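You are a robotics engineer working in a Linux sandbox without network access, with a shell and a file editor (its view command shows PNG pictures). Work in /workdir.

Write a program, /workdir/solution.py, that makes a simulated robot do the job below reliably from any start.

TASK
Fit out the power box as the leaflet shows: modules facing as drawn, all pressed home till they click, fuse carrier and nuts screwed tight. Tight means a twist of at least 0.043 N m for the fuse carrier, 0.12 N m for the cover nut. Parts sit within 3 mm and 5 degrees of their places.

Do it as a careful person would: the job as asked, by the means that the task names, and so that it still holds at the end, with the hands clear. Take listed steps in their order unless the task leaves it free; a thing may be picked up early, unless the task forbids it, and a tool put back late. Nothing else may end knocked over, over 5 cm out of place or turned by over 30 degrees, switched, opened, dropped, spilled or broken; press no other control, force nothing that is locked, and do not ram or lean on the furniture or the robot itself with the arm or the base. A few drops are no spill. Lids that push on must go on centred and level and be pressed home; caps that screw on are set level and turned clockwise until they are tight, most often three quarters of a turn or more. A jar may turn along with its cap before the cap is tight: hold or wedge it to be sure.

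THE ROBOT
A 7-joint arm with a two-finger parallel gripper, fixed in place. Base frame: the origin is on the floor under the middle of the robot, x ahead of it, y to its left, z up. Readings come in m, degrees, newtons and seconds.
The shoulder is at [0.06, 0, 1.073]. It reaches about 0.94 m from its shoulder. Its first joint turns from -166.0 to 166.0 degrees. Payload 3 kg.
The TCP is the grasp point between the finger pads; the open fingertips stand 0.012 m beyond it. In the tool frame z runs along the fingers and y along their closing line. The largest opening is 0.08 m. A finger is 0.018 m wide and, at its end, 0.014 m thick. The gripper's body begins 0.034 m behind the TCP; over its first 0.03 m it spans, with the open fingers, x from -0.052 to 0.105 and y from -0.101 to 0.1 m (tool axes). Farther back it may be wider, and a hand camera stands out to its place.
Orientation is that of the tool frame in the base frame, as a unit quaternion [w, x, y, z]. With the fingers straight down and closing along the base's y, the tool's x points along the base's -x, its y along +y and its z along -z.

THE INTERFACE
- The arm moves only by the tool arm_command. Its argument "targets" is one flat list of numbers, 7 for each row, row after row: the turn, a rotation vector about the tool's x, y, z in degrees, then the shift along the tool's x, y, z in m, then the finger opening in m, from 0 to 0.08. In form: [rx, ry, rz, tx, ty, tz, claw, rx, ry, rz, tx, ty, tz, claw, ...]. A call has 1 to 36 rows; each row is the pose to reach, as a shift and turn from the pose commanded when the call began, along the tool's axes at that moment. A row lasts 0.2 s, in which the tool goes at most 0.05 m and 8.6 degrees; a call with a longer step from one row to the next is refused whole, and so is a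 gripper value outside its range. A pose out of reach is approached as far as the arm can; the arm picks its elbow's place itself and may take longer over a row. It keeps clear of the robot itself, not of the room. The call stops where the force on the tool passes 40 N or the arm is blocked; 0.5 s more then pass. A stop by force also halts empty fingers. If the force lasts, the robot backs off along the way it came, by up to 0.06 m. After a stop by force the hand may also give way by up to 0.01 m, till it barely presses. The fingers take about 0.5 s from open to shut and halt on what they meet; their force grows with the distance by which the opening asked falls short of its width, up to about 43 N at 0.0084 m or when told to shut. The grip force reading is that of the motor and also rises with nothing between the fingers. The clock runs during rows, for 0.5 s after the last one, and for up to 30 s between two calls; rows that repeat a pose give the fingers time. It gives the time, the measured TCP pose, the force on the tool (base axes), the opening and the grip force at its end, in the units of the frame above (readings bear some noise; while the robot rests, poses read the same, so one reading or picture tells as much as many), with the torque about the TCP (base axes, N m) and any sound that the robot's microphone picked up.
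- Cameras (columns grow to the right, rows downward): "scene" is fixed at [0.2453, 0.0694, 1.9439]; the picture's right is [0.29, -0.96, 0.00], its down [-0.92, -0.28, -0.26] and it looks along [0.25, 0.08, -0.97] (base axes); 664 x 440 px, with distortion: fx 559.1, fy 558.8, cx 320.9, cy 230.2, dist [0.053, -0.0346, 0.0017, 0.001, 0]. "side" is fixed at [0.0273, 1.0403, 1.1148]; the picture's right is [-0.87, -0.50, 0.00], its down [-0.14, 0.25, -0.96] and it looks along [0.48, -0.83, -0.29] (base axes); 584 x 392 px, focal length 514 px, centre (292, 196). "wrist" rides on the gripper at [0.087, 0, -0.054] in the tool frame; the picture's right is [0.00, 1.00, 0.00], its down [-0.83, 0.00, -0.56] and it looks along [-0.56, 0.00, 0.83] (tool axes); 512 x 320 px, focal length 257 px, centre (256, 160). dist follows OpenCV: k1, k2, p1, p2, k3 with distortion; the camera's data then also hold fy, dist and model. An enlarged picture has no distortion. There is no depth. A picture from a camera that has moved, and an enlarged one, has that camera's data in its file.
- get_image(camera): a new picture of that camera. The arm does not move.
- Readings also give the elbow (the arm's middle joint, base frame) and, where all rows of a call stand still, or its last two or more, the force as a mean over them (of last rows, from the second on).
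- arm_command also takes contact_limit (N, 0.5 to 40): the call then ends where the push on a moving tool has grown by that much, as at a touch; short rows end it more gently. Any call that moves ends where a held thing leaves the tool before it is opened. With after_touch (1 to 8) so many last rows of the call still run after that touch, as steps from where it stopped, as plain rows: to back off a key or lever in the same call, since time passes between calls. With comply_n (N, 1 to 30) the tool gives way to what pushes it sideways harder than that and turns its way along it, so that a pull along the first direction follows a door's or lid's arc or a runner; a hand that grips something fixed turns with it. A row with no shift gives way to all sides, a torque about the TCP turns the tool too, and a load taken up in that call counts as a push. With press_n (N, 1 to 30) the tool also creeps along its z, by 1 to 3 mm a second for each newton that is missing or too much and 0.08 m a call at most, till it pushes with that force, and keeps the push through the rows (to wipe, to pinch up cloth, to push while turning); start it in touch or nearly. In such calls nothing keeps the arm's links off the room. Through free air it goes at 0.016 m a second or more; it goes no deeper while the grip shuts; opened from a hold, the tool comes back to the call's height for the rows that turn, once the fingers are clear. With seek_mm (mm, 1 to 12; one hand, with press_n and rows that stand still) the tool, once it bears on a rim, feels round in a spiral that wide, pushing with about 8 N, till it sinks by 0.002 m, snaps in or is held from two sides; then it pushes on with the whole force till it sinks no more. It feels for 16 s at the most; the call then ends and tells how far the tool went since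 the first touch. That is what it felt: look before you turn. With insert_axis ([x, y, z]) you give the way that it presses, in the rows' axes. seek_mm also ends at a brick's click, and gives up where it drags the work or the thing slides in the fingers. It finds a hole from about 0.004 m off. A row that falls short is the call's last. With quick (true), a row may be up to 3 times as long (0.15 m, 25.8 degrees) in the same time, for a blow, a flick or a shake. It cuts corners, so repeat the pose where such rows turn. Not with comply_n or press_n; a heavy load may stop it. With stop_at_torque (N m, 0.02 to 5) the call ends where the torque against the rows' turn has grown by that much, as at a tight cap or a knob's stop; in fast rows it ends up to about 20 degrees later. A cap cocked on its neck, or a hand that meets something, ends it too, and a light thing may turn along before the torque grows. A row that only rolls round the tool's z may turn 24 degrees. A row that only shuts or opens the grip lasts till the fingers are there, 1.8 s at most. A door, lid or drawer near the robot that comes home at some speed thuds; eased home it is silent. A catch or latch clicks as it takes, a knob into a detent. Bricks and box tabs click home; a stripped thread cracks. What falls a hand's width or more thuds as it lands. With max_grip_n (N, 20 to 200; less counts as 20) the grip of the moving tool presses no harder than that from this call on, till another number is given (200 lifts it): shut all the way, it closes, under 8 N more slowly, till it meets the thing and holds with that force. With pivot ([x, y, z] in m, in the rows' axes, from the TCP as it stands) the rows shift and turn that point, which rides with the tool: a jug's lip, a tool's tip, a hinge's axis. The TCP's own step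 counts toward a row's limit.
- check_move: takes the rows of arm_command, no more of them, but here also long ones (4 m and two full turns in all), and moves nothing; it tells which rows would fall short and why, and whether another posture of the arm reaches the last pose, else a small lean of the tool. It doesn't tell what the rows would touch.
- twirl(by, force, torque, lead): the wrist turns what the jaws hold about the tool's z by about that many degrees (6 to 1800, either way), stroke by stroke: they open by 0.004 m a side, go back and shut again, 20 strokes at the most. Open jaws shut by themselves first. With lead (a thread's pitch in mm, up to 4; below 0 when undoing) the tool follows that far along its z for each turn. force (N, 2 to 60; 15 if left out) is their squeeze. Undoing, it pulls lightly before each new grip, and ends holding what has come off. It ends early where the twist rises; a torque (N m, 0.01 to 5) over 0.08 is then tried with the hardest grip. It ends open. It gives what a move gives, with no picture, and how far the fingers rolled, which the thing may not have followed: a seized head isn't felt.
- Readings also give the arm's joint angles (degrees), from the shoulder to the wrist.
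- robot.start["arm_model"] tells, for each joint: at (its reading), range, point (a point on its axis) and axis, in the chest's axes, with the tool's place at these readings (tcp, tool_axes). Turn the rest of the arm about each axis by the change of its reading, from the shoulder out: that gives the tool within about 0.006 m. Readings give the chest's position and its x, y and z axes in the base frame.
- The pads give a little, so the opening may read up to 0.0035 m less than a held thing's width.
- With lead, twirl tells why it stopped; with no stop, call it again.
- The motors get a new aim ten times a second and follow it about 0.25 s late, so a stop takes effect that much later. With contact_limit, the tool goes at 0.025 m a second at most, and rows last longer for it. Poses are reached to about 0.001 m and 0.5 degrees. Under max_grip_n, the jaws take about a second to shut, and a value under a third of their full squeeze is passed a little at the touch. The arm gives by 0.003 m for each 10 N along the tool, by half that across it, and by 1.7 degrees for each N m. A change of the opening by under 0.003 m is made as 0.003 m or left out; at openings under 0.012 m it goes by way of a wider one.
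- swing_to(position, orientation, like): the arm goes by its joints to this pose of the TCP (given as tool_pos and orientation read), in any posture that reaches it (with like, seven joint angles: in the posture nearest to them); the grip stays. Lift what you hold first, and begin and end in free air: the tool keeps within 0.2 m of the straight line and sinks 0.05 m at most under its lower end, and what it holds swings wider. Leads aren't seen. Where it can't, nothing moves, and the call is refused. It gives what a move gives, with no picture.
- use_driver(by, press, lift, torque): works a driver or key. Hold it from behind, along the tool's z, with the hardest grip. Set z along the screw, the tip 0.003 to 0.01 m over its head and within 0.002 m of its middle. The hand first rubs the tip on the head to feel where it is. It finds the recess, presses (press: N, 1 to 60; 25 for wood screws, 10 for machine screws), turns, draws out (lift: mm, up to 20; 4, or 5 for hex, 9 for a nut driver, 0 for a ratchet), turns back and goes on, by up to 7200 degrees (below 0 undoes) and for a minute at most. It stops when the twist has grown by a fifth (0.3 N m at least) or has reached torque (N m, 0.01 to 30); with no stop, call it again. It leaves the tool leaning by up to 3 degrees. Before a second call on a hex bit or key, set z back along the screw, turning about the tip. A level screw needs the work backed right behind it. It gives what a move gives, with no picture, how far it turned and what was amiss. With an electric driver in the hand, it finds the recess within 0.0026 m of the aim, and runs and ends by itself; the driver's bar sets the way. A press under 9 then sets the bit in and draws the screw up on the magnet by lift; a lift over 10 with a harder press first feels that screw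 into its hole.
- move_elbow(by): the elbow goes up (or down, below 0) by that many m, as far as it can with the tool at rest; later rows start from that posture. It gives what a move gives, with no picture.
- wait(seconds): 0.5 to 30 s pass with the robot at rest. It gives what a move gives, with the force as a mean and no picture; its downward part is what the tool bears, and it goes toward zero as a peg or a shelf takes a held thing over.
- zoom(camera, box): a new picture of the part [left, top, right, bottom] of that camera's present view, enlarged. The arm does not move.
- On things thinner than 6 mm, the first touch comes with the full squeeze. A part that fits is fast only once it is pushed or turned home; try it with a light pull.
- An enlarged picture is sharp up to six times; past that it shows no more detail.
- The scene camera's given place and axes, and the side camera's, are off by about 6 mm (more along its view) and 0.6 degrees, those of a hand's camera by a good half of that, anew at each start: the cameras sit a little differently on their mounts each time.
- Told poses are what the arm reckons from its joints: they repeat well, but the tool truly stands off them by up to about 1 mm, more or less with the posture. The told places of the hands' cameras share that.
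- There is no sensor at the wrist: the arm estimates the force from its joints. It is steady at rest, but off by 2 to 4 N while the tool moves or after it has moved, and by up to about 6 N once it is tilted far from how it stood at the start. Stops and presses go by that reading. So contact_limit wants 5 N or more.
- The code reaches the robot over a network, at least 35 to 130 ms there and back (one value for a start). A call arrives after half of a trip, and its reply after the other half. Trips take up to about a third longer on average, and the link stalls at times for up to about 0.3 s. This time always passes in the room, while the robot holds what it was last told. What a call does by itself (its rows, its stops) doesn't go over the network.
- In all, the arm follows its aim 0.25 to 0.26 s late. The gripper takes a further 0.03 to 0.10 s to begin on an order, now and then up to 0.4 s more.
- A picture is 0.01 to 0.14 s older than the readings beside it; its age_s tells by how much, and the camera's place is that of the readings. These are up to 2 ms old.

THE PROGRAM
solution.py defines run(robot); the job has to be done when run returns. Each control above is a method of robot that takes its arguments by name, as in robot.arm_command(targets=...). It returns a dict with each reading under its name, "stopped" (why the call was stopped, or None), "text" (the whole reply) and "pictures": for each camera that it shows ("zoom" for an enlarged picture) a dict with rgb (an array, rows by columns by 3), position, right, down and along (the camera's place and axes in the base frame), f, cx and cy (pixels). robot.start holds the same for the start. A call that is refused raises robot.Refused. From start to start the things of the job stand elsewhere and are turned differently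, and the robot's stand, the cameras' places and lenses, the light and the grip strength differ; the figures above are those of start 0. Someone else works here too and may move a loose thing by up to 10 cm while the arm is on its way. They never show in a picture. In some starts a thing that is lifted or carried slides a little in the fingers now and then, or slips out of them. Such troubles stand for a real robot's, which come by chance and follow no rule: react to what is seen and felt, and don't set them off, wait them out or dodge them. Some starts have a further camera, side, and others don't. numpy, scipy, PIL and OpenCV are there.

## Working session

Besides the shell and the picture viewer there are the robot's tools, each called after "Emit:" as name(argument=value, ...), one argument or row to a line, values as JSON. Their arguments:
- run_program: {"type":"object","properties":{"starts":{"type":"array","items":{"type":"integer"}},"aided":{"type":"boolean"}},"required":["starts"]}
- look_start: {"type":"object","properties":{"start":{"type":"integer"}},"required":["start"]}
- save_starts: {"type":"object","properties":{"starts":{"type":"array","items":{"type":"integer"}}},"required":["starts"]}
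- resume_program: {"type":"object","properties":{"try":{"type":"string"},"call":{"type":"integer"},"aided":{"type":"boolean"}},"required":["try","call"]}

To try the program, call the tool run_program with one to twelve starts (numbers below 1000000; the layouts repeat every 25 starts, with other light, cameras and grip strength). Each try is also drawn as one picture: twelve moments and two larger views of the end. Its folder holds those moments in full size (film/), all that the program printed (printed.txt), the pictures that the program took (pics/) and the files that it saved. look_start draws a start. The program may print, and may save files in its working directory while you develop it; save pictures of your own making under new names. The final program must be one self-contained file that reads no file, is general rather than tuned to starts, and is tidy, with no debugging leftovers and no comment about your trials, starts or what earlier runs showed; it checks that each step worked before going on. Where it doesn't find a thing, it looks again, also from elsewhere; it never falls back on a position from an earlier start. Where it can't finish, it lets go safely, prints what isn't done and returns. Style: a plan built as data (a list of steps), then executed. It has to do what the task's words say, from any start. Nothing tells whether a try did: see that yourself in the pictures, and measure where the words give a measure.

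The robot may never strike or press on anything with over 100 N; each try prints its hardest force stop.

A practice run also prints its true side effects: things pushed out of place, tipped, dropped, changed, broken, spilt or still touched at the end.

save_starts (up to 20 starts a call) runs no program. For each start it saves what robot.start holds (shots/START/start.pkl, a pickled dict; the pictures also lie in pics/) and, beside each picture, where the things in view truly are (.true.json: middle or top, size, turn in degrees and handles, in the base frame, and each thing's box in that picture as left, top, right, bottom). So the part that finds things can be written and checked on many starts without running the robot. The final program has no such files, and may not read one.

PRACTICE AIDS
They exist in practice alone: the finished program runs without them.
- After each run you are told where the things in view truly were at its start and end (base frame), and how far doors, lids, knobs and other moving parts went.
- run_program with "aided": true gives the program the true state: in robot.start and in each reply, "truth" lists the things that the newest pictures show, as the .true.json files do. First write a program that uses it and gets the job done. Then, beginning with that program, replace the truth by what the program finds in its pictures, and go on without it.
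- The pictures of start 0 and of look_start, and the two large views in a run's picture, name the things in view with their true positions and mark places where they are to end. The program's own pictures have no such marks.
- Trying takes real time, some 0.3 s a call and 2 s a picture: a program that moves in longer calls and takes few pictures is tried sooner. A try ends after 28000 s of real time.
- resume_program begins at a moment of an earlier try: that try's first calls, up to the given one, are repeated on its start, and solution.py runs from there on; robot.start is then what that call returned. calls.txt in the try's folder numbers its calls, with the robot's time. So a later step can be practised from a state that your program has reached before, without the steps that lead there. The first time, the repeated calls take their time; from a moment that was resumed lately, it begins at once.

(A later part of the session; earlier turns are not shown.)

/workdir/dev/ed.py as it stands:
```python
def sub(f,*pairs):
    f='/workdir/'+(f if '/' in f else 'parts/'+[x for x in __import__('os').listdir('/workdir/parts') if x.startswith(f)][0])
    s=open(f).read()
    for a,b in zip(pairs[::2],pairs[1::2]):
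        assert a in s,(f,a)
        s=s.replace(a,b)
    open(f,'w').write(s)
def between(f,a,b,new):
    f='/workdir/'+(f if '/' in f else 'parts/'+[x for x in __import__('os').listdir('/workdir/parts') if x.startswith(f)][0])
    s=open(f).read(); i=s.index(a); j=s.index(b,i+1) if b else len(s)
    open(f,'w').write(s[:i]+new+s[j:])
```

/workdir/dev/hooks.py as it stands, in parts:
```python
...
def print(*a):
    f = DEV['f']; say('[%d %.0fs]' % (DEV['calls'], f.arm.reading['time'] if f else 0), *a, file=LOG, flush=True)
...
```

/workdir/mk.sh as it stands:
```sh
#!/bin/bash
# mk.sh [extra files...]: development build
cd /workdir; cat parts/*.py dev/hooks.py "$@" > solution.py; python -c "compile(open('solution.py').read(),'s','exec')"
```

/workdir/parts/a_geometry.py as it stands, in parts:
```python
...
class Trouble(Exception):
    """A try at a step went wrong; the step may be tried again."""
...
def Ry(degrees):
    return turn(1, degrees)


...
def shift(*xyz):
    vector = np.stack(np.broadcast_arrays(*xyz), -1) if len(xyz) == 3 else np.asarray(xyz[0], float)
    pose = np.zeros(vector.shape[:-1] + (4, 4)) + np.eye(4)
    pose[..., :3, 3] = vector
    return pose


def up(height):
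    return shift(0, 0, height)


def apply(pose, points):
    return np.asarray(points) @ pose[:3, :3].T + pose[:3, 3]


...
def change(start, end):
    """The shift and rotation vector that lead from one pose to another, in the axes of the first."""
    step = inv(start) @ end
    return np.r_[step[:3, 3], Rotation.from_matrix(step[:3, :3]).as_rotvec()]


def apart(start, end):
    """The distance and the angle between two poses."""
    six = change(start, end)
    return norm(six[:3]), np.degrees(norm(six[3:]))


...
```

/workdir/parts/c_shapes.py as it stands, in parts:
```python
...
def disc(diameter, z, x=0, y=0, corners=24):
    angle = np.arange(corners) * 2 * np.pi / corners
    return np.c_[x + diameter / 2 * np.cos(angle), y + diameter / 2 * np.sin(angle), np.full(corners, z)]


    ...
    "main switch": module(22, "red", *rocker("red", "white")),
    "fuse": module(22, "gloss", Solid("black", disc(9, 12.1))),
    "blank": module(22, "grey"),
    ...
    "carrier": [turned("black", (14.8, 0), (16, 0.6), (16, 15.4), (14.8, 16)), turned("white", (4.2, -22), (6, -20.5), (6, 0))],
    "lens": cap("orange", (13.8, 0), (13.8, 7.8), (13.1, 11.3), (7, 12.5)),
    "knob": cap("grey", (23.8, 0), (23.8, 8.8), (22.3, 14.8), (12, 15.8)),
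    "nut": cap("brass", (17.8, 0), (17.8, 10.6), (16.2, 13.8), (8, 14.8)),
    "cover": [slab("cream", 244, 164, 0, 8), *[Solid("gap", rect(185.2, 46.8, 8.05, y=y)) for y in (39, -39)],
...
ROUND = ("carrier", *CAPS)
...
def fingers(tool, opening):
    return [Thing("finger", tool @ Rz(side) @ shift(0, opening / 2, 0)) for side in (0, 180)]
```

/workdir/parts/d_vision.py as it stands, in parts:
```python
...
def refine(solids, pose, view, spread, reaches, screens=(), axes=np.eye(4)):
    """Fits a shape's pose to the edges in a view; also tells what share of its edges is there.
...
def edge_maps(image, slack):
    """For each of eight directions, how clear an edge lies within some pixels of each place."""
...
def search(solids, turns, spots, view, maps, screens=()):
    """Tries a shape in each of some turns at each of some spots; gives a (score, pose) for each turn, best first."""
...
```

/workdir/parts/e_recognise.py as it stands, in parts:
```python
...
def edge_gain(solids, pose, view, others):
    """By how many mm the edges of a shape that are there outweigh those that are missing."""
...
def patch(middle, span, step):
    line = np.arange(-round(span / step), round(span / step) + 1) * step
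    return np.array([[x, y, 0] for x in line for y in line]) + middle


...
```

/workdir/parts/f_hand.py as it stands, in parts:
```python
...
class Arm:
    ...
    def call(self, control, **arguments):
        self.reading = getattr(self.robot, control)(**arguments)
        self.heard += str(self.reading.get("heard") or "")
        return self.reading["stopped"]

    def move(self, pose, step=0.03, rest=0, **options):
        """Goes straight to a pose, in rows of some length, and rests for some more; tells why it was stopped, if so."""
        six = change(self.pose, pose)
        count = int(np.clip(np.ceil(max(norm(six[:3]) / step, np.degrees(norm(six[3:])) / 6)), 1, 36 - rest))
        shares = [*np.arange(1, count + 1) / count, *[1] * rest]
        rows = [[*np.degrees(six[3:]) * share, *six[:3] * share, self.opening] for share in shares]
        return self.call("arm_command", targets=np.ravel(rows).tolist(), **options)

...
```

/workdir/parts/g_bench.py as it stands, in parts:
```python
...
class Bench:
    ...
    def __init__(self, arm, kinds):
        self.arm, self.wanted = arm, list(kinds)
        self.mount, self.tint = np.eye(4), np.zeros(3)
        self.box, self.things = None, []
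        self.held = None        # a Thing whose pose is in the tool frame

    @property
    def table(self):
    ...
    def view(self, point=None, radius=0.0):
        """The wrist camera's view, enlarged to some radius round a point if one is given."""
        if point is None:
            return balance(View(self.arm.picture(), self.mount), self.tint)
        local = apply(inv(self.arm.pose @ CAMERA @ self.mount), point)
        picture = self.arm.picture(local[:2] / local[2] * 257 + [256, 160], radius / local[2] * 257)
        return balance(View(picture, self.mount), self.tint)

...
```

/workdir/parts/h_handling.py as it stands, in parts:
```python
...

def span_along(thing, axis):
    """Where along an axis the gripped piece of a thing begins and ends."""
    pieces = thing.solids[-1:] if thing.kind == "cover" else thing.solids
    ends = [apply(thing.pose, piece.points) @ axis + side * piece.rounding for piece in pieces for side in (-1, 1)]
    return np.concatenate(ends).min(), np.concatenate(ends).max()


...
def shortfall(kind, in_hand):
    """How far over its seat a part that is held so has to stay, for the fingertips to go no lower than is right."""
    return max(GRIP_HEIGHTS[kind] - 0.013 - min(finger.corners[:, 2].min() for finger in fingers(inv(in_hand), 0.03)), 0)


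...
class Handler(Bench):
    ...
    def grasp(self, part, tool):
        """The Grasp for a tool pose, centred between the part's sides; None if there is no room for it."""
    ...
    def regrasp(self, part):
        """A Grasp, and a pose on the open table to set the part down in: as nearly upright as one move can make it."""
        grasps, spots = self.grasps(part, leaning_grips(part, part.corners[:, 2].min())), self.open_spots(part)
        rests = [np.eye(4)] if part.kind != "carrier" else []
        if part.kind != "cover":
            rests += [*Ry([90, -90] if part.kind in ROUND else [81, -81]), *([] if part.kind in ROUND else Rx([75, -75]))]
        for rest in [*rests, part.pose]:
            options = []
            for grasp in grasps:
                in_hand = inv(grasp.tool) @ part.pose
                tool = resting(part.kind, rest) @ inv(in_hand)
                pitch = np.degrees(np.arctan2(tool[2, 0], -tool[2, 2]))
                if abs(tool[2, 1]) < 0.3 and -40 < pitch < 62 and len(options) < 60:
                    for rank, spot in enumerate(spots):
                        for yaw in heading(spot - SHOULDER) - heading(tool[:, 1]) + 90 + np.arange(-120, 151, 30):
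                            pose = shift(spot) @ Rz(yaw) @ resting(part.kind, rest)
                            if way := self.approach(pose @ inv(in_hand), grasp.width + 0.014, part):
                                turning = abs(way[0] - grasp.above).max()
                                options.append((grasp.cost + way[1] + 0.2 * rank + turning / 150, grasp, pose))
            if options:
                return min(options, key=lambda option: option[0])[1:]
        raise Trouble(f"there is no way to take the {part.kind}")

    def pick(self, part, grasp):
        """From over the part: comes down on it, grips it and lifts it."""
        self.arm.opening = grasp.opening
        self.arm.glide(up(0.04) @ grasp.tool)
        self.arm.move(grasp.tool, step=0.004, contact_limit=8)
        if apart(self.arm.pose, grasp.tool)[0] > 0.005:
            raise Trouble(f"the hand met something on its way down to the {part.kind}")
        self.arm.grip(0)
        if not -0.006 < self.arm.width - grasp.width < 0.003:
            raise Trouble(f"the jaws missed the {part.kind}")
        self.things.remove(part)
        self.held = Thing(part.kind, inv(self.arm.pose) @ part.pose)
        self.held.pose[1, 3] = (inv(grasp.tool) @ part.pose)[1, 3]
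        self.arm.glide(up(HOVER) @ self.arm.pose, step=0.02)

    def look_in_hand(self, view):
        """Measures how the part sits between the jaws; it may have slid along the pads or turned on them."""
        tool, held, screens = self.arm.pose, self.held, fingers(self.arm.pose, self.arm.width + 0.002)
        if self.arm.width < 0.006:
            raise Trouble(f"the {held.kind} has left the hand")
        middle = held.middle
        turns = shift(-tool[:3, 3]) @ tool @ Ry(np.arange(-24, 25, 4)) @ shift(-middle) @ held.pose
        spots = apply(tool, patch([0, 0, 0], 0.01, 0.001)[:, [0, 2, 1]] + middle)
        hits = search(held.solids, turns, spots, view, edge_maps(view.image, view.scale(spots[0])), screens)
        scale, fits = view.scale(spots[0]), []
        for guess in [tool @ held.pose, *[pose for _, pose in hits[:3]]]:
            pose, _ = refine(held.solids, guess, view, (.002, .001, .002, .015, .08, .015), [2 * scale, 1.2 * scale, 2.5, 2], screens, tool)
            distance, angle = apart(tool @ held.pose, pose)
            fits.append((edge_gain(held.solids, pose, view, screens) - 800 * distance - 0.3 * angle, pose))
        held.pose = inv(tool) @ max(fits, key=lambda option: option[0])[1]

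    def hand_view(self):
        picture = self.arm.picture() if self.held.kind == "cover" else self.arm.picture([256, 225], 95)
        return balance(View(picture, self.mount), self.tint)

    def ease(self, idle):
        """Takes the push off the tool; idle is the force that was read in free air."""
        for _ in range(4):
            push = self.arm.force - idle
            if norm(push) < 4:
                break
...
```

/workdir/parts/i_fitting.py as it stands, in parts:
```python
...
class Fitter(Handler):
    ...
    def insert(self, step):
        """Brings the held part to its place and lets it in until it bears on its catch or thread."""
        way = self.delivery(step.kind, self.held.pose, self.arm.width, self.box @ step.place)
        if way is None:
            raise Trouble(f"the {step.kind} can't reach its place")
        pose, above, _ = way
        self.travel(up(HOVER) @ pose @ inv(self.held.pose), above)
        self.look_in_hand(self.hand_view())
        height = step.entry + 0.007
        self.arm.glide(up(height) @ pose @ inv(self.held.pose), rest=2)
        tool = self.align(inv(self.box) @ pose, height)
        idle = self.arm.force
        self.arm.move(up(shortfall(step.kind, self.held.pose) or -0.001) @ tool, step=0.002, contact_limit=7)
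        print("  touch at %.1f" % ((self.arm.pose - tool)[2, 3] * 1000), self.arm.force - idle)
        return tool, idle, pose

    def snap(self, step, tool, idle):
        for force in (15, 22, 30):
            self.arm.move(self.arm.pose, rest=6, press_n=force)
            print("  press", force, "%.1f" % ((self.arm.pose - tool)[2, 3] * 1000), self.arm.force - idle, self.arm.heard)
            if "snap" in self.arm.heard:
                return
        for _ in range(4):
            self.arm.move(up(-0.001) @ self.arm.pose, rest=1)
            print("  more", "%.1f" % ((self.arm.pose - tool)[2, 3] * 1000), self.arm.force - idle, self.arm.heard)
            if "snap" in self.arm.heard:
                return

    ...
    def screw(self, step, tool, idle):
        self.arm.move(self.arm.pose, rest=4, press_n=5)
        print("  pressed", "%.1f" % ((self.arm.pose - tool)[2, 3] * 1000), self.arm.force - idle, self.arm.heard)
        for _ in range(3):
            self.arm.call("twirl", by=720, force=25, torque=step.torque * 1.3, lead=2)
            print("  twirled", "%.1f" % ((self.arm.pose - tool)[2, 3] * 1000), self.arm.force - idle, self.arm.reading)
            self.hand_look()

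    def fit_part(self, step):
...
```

View /workdir/v/a.png

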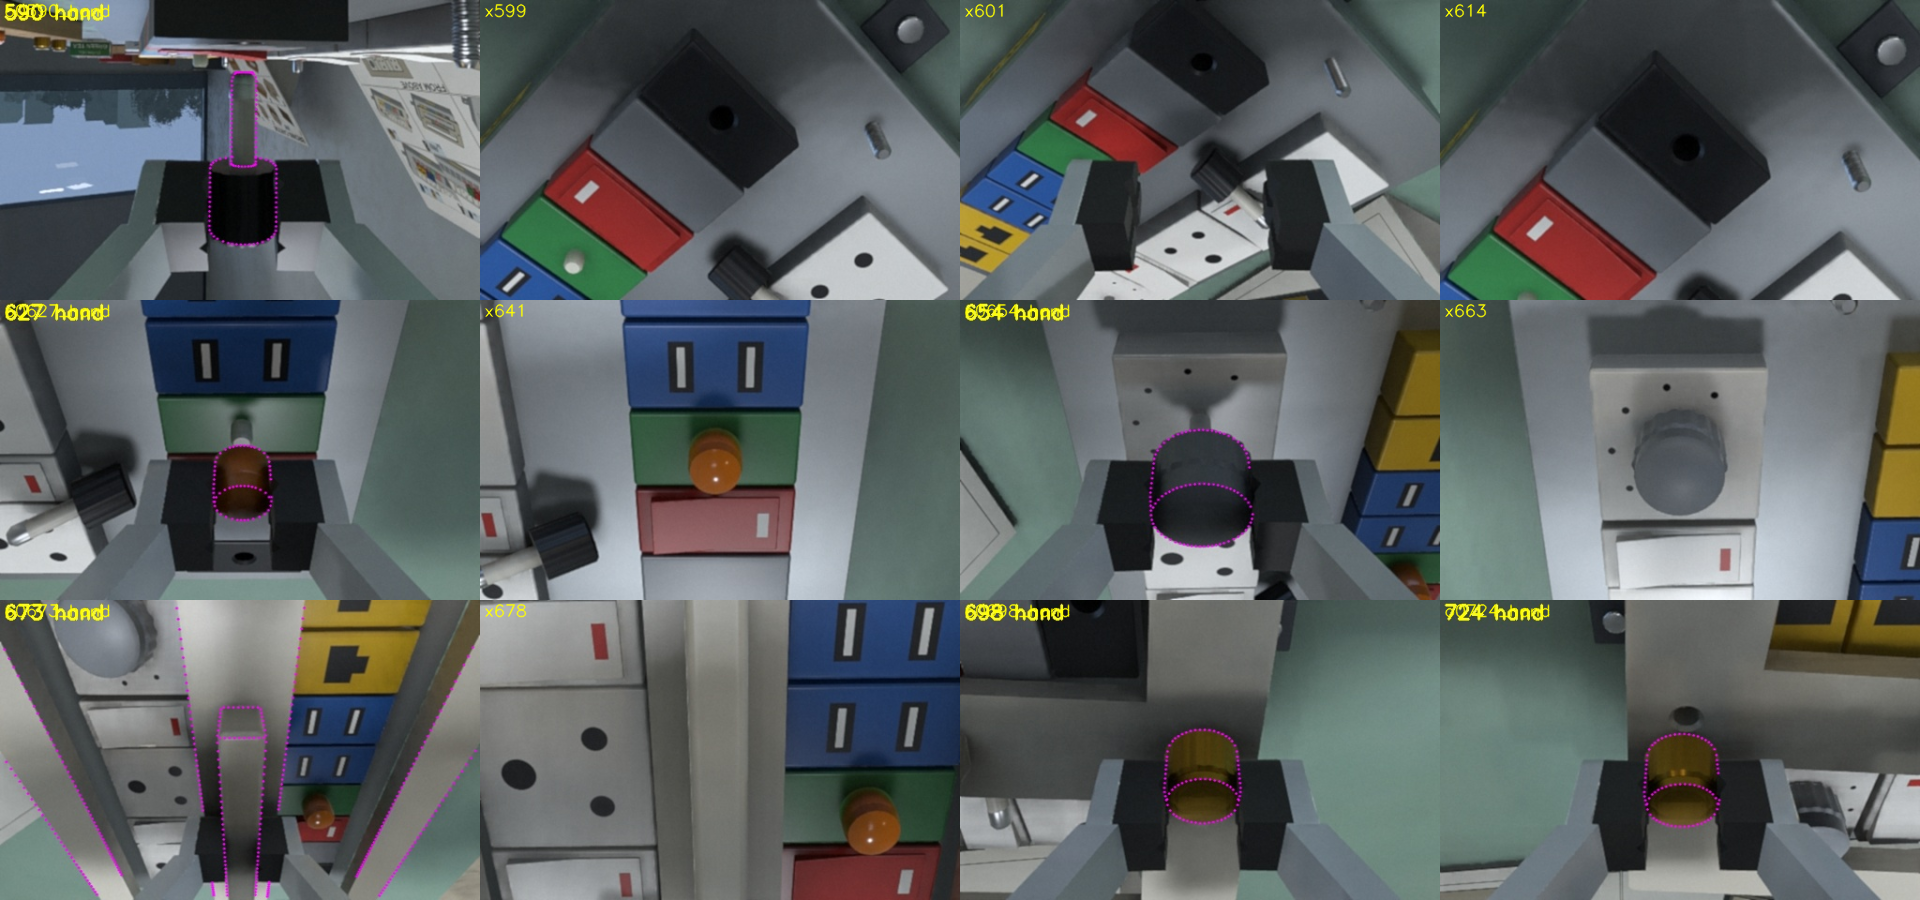

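```bash
cd /workdir && python - <<'E'
exec(open('/workdir/dev/ed.py').read())
sub('c','(13.8, 0), (13.8, 7.8), (13.1, 11.3)','(13.5, 0), (13.5, 7.8), (12.9, 11.3)','(23.8, 0), (23.8, 8.8)','(23.4, 0), (23.4, 8.8)','(17.8, 0), (17.8, 10.6)','(17.5, 0), (17.5, 10.6)','disc(9, 12.1)','disc(6.8, 12.1)')
sub('g','''        self.held = None        # a Thing whose pose is in the tool frame
''','''        self.held = None        # a Thing whose pose is in the tool frame
        self.level = np.eye(4)  # axes, in the tool frame, that were level when it was picked up
''')
sub('h','''        self.held.pose[1, 3] = (inv(grasp.tool) @ part.pose)[1, 3]
''','''        self.held.pose[1, 3] = (inv(grasp.tool) @ part.pose)[1, 3]
        self.level = Ry(-pitch_of(grasp.tool))
''','''                pitch = np.degrees(np.arctan2(tool[2, 0], -tool[2, 2]))
                if abs(tool[2, 1]) < 0.3 and -40 < pitch < 62''','''                if abs(tool[2, 1]) < 0.3 and -40 < pitch_of(tool) < 62''',
'def span_along(','''def pitch_of(tool):
    """By how much the tool leans about its closing line; above 0 the camera's side is the high one."""
    return np.degrees(np.arctan2(tool[2, 0], -tool[2, 2]))


def span_along(''')
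between('h','    def look_in_hand','    def hand_view','''    def look_in_hand(self, view):
        """Measures how the part sits between the jaws; it may have slid along the pads or turned on them."""
        tool, held, screens = self.arm.pose, self.held, fingers(self.arm.pose, self.arm.width)
        if self.arm.width < 0.006:
            raise Trouble(f"the {held.kind} has left the hand")
        before, scale = tool @ held.pose, view.scale(apply(tool, held.middle))

        def fitted(guess, rise):
            return refine(held.solids, guess, view, (.002, .001, rise, .015, .08, .015), [2 * scale, 1.2 * scale, 2.5, 2], screens, tool @ self.level)[0]

        def merit(pose):
            distance, angle = apart(before, pose)
            return edge_gain(held.solids, pose, view, screens) - 800 * distance - 0.3 * angle

        turns = shift(-tool[:3, 3]) @ tool @ Ry(np.arange(-24, 25, 4)) @ shift(-held.middle) @ held.pose
        spots = apply(tool, patch([0, 0, 0], 0.01, 0.001)[:, [0, 2, 1]] + held.middle)
        hits = search(held.solids, turns, spots, view, edge_maps(view.image, scale), screens)
        pose = max((fitted(guess, 0.002) for guess in [before, *[pose for _, pose in hits[:3]]]), key=merit)
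        if held.kind in ROUND:      # too small to tell its distance by its size, unless it has plainly slid
            unmoved = fitted(before, 1e-5)
            if apart(before, unmoved)[0] < 0.002 and merit(unmoved) > merit(pose) - 12:
                pose = unmoved
        held.pose = inv(tool) @ pose

''')
between('i','''        self.arm.move(up(shortfall''','    def snap','''        self.arm.move(up(shortfall(step.kind, self.held.pose) or -0.001) @ tool, step=0.002, contact_limit=7)
        print("  touch at %.1f" % ((self.arm.pose - tool)[2, 3] * 1000), self.arm.force - idle)
        if (self.arm.pose - tool)[2, 3] > step.entry - 0.0025:
            before = self.arm.pose
            self.arm.move(self.arm.pose, rest=4, press_n=9, seek_mm=4, insert_axis=(-self.arm.pose[2, :3]).tolist())
            print("  sought %.1f" % ((self.arm.pose - tool)[2, 3] * 1000), change(before, self.arm.pose)[:3] * 1000, self.arm.force - idle)
        return tool, idle, pose

''')
sub('i','''        for _ in range(3):
            self.arm.call("twirl", by=720, force=25, torque=step.torque * 1.3, lead=2)
            print("  twirled", "%.1f" % ((self.arm.pose - tool)[2, 3] * 1000), self.arm.force - idle, self.arm.reading)
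''','''        for _ in range(3):
            stopped = self.arm.call("twirl", by=540, force=25, torque=step.torque * 1.3, lead=2)
            print("  twirled", "%.1f" % ((self.arm.pose - tool)[2, 3] * 1000), self.arm.force - idle, self.arm.reading["text"].replace("\\n", "|").split("chest axes")[-1][50:], list(self.arm.reading)[14:])
''')
E
./mk.sh dev/_resume.py
```

```text
(no output)
```

Emit:
resume_program(
  try="017_start1",
  call=561,
)

```text
start 1: the program ran to its end; ended at 1357 s after 176 calls; force stops 0; side effects: none; picture: runs/019_start1/film.png
truly, at the start (base frame, m): cover plate middle [0.13, -0.588, 0.753], turned -137.0 degrees; socket module middle [0.273, -0.208, 0.756], turned 96.0 degrees; switch module middle [0.478, -0.262, 0.75], turned -127.0 degrees; socket module middle [0.639, -0.176, 0.756], turned -61.0 degrees; switch module middle [0.415, -0.054, 0.75], turned -171.0 degrees; dimmer module middle [0.783, -0.262, 0.76], turned 115.0 degrees; fuse module middle [0.313, -0.128, 0.751], turned -160.0 degrees; blank module middle [0.587, -0.244, 0.75], turned 40.0 degrees; main switch module middle [0.588, -0.354, 0.75], turned -166.0 degrees; lamp module middle [0.517, -0.026, 0.751], turned -147.0 degrees; charger module middle [0.446, 0.027, 0.75], turned -152.0 degrees; charger module middle [0.701, -0.101, 0.75], turned -63.0 degrees; data module middle [0.722, 0.013, 0.75], turned 162.0 degrees; data module middle [0.554, -0.171, 0.75], turned -38.0 degrees; dimmer knob middle [0.042, -0.364, 0.776], turned 151.0 degrees; lamp lens middle [0.02, -0.404, 0.774], turned 151.0 degrees
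truly, at the end (base frame, m): cover plate middle [0.348, -0.349, 0.798], turned -135.0 degrees; socket module middle [0.425, -0.327, 0.781], turned -135.0 degrees; switch module middle [0.352, -0.401, 0.783], turned -135.0 degrees; socket module middle [0.376, -0.376, 0.781], turned -135.0 degrees; switch module middle [0.401, -0.352, 0.783], turned -135.0 degrees; dimmer module middle [0.327, -0.425, 0.786], turned -135.0 degrees; fuse module middle [0.378, -0.264, 0.781], turned 45.0 degrees; blank module middle [0.362, -0.281, 0.781], turned 45.0 degrees; main switch module middle [0.346, -0.297, 0.783], turned -135.0 degrees; lamp module middle [0.33, -0.313, 0.784], turned 45.0 degrees; charger module middle [0.313, -0.33, 0.781], turned 45.0 degrees; charger module middle [0.297, -0.346, 0.781], turned 45.0 degrees; data module middle [0.264, -0.378, 0.781], turned -135.0 degrees; data module middle [0.281, -0.362, 0.781], turned -135.0 degrees; dimmer knob middle [0.327, -0.425, 0.805], turned 137.0 degrees; lamp lens middle [0.33, -0.313, 0.804], turned 91.0 degrees
```

```bash
cd /workdir && grep -v 'odd swing\|box seen' runs/019_start1/log.txt | cut -c1-330 | head -90
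```

```text
[561 851s] STEP 13 carrier real 0
[563 855s]    saw carrier 671 [152.1, -13.3, -37.3, -153.6, 89.8, -77.4] 
[567 863s]   picked carrier width 36.7 of 38.0 pitch 25 cost 1.4
[569 866s]    in hand [-8.9, 1.6, -2.8, -115.0, -0.1, -90.2] moved [0.4 0.3 0.2] [ 0.4  0.  -0. ] gain 47
[573 872s]   set down [-247.3, -73.5, -37.0, -153.3, 89.8, 178.0] pitch 25
[574 872s]    saw carrier 884 [-248.4, -71.7, -37.0, -154.9, 89.9, 176.8] 
[576 876s]    saw carrier 780 [-248.3, -71.4, -36.9, -152.9, 89.8, 178.3] 
[580 885s]   picked carrier width 14.7 of 16.0 pitch 35 cost 0.7
[583 892s]    in hand [-10.1, -0.3, 10.2, 179.8, 53.1, 179.6] moved [0.7 0.2 0. ] [-0.  -2.1  0.1] gain 36
[585 894s]    in hand [-14.2, 0.3, 7.4, -179.4, 58.7, -179.5] moved [-4.7 -0.6  1.5] [-0.3  5.6  0.4] gain 52
[588 896s]    in hand [-14.1, 0.4, 7.5, -178.9, 58.4, -178.9] moved [ 0.1 -0.1  0. ] [-0.2 -0.4  0.3] gain 42
[591 897s]    in hand [-14.0, 0.4, 7.9, -178.9, 57.2, -178.9] moved [ 0.5 -0.   0.1] [-0.  -1.1  0. ] gain 46
[594 899s]    in hand [-13.9, 0.3, 7.9, -178.8, 56.7, -178.7] moved [-0.   0.1 -0.1] [-0.1 -0.5  0.1] gain 52
[597 903s]   touch at 22.9 [ 1.2  0.3 -0.1]
[598 907s]   sought 5.3 [13.5  0.  11.5] [0.1 0.8 1.1]
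[608 920s]   pressed 0.0 [-1.9  0.6  4.1] 
[609 954s]   twirled -2.8 [-3.2 -0.4 -1.7] 0]]|fingers rolled: 540.0|strokes: 4 ['fingers rolled', 'strokes', 'pictures']
[611 978s]   twirled -3.7 [-3.2 -0.2 -1.9] 0]]|fingers rolled: 139.0|strokes: 4|stopped: the twist at the wrist rose to the torque asked for ['fingers rolled', 'strokes', 'pictures']
[613 989s]   twirled -3.7 [-2.3 -0.2 -1.6] 0]]|fingers rolled: 2.0|strokes: 2|stopped: the twist at the wrist rose to the torque asked for ['fingers rolled', 'strokes', 'pictures']
[617 994s] STEP 14 lens real 162
[619 998s]    saw lens 787 [271.0, -193.7, -17.2, 134.8, -0.1, 0.1] 
[623 1006s]   picked lens width 12.6 of 13.5 pitch -0 cost 1.9
[625 1009s]    in hand [0.5, 0.2, 15.6, -75.0, -0.7, -179.7] moved [ 0.1  0.7 -0. ] [ 0.1 -0.8 -0. ] gain 14
[627 1011s]    in hand [1.0, -0.1, 15.6, -75.0, -0.4, -179.7] moved [-0.4  0.4 -0. ] [ 0.   0.3 -0. ] gain 23
[630 1013s]    in hand [1.1, -0.0, 15.6, -75.0, -0.0, -179.7] moved [ 0.   0.1 -0. ] [-0.   0.4 -0. ] gain 19
[632 1016s]   touch at 1.5 [-0.6 -0.4  0.3]
[633 1018s]   press 15 1.2 [-3.6  2.4 13.8] 
[634 1020s]   press 22 1.1 [-5.1  4.3 21.7] 
[635 1022s]      > arm_command  | snap
[635 1022s]   press 30 -0.2 [-7.3  6.6 29.5] snap
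[640 1026s] STEP 15 knob real 202
[642 1029s]    saw knob 813 [227.5, -206.0, -16.5, 135.7, -0.1, 0.2] 
[646 1036s]   picked knob width 21.8 of 23.4 pitch -0 cost 1.1
[648 1039s]    in hand [0.1, -0.6, 15.5, -135.1, -0.5, 179.9] moved [-0.   0.5  0. ] [ 0.  -0.5  0. ] gain 40
[650 1042s]    in hand [0.8, -0.2, 15.5, -135.1, -0.2, 179.9] moved [0.8 0.2 0. ] [ 0.   0.3 -0. ] gain 26
[653 1044s]    in hand [0.5, -0.8, 15.5, -135.1, -0.4, 179.9] moved [-0.7  0.2 -0. ] [ 0.1 -0.2  0. ] gain 32
[655 1046s]   touch at 2.6 [-1.3 -0.7  1.1]
[656 1048s]   press 15 2.3 [-7.   4.5 17.6] 
[657 1051s]      > arm_command  | snap
[657 1051s]   press 22 1.4 [-8.4  6.3 22.4] snap
[664 1058s] STEP 16 cover real 243
[666 1060s]    saw cover 14670 [324.1, 14.2, -46.1, 177.6, -0.1, 0.1] 
[670 1071s]   picked cover width 11.3 of 12.0 pitch -0 cost 0.2
[672 1073s]    in hand [-1.2, -0.5, 26.1, -179.8, 0.3, 179.7] moved [-1.2  0.4 -0.4] [0.1 0.2 0. ] gain 294
[674 1075s]    in hand [0.4, -0.7, 26.0, -180.0, 0.4, 179.7] moved [ 1.6  0.2 -0.2] [-0.   0.1 -0.2] gain 315
[677 1077s]    in hand [-1.9, -0.6, 26.1, -179.9, 0.4, 179.7] moved [-2.3 -0.1  0.1] [ 0.  -0.   0.1] gain 320
[680 1078s]    in hand [-1.8, -0.6, 26.5, -179.9, 0.4, 179.7] moved [ 0.1 -0.   0.4] [-0. -0. -0.] gain 317
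[682 1082s]   touch at -0.4 [2.8 3.7 4.3]
[686 1086s] STEP 17 nut real 278
[688 1088s]    saw nut 1070 [357.7, -170.1, -17.5, 134.6, -0.0, 0.1] 
[692 1096s]   picked nut width 15.8 of 17.5 pitch -0 cost 0.8
[695 1101s]    in hand [-0.5, -0.7, 17.7, -135.1, 1.1, 179.7] moved [-0.6  0.1 -0. ] [0.1 0.8 0. ] gain 34
[697 1103s]    in hand [-0.4, -0.5, 17.7, -135.1, 1.2, 179.7] moved [ 0.2 -0.1 -0. ] [0.  0.1 0. ] gain 29
[700 1105s]    in hand [-0.3, -0.7, 17.7, -135.1, 1.2, 179.6] moved [-0.   0.2 -0. ] [ 0. -0.  0.] gain 30
[702 1107s]   touch at 5.2 [ 0.8 -1.   0.9]
[703 1109s]   pressed 5.2 [-0.6  2.2  3.5] 
[704 1146s]   twirled 4.0 [1.3 0.1 1. ] 0]]|fingers rolled: 540.0|strokes: 5 ['fingers rolled', 'strokes', 'pictures']
[706 1185s]   twirled 2.5 [-0.3 -0.8  0.8] 0]]|fingers rolled: 540.0|strokes: 5 ['fingers rolled', 'strokes', 'pictures']
[708 1223s]   twirled 2.0 [0.2 0.3 1.1] 0]]|fingers rolled: 540.0|strokes: 5 ['fingers rolled', 'strokes', 'pictures']
[712 1226s] STEP 18 nut real 427
[714 1229s]    saw nut 1077 [400.6, -157.9, -17.6, 135.1, -0.0, 0.2] 
[718 1237s]   picked nut width 15.8 of 17.5 pitch -0 cost 0.7
[720 1239s]    in hand [-1.5, 0.9, 18.3, 135.0, 1.0, -180.0] moved [-1.7  0.5 -0. ] [0.  1.1 0. ] gain 36
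[722 1241s]    in hand [-1.5, 0.5, 18.3, 135.0, 0.8, 180.0] moved [0.3 0.3 0. ] [ 0.1 -0.2  0. ] gain 33
[725 1242s]    in hand [-1.2, 0.1, 18.3, 135.0, 0.2, 180.0] moved [0.5 0.1 0. ] [ 0.  -0.6  0. ] gain 31
[727 1245s]   touch at 5.1 [ 0.  -0.4  1.3]
[728 1247s]   pressed 5.0 [-0.8  3.2  4.8] 
[729 1276s]   twirled 3.1 [0.  1.2 0.9] 0]]|fingers rolled: 540.0|strokes: 4 ['fingers rolled', 'strokes', 'pictures']
[731 1313s]   twirled 1.3 [-1.7  1.5  1. ] 0]]|fingers rolled: 540.0|strokes: 4 ['fingers rolled', 'strokes', 'pictures']
[733 1351s]   twirled 0.0 [-0.3  0.2  0.6] 0]]|fingers rolled: 540.0|strokes: 4 ['fingers rolled', 'strokes', 'pictures']
[737 1357s] END real 580
```

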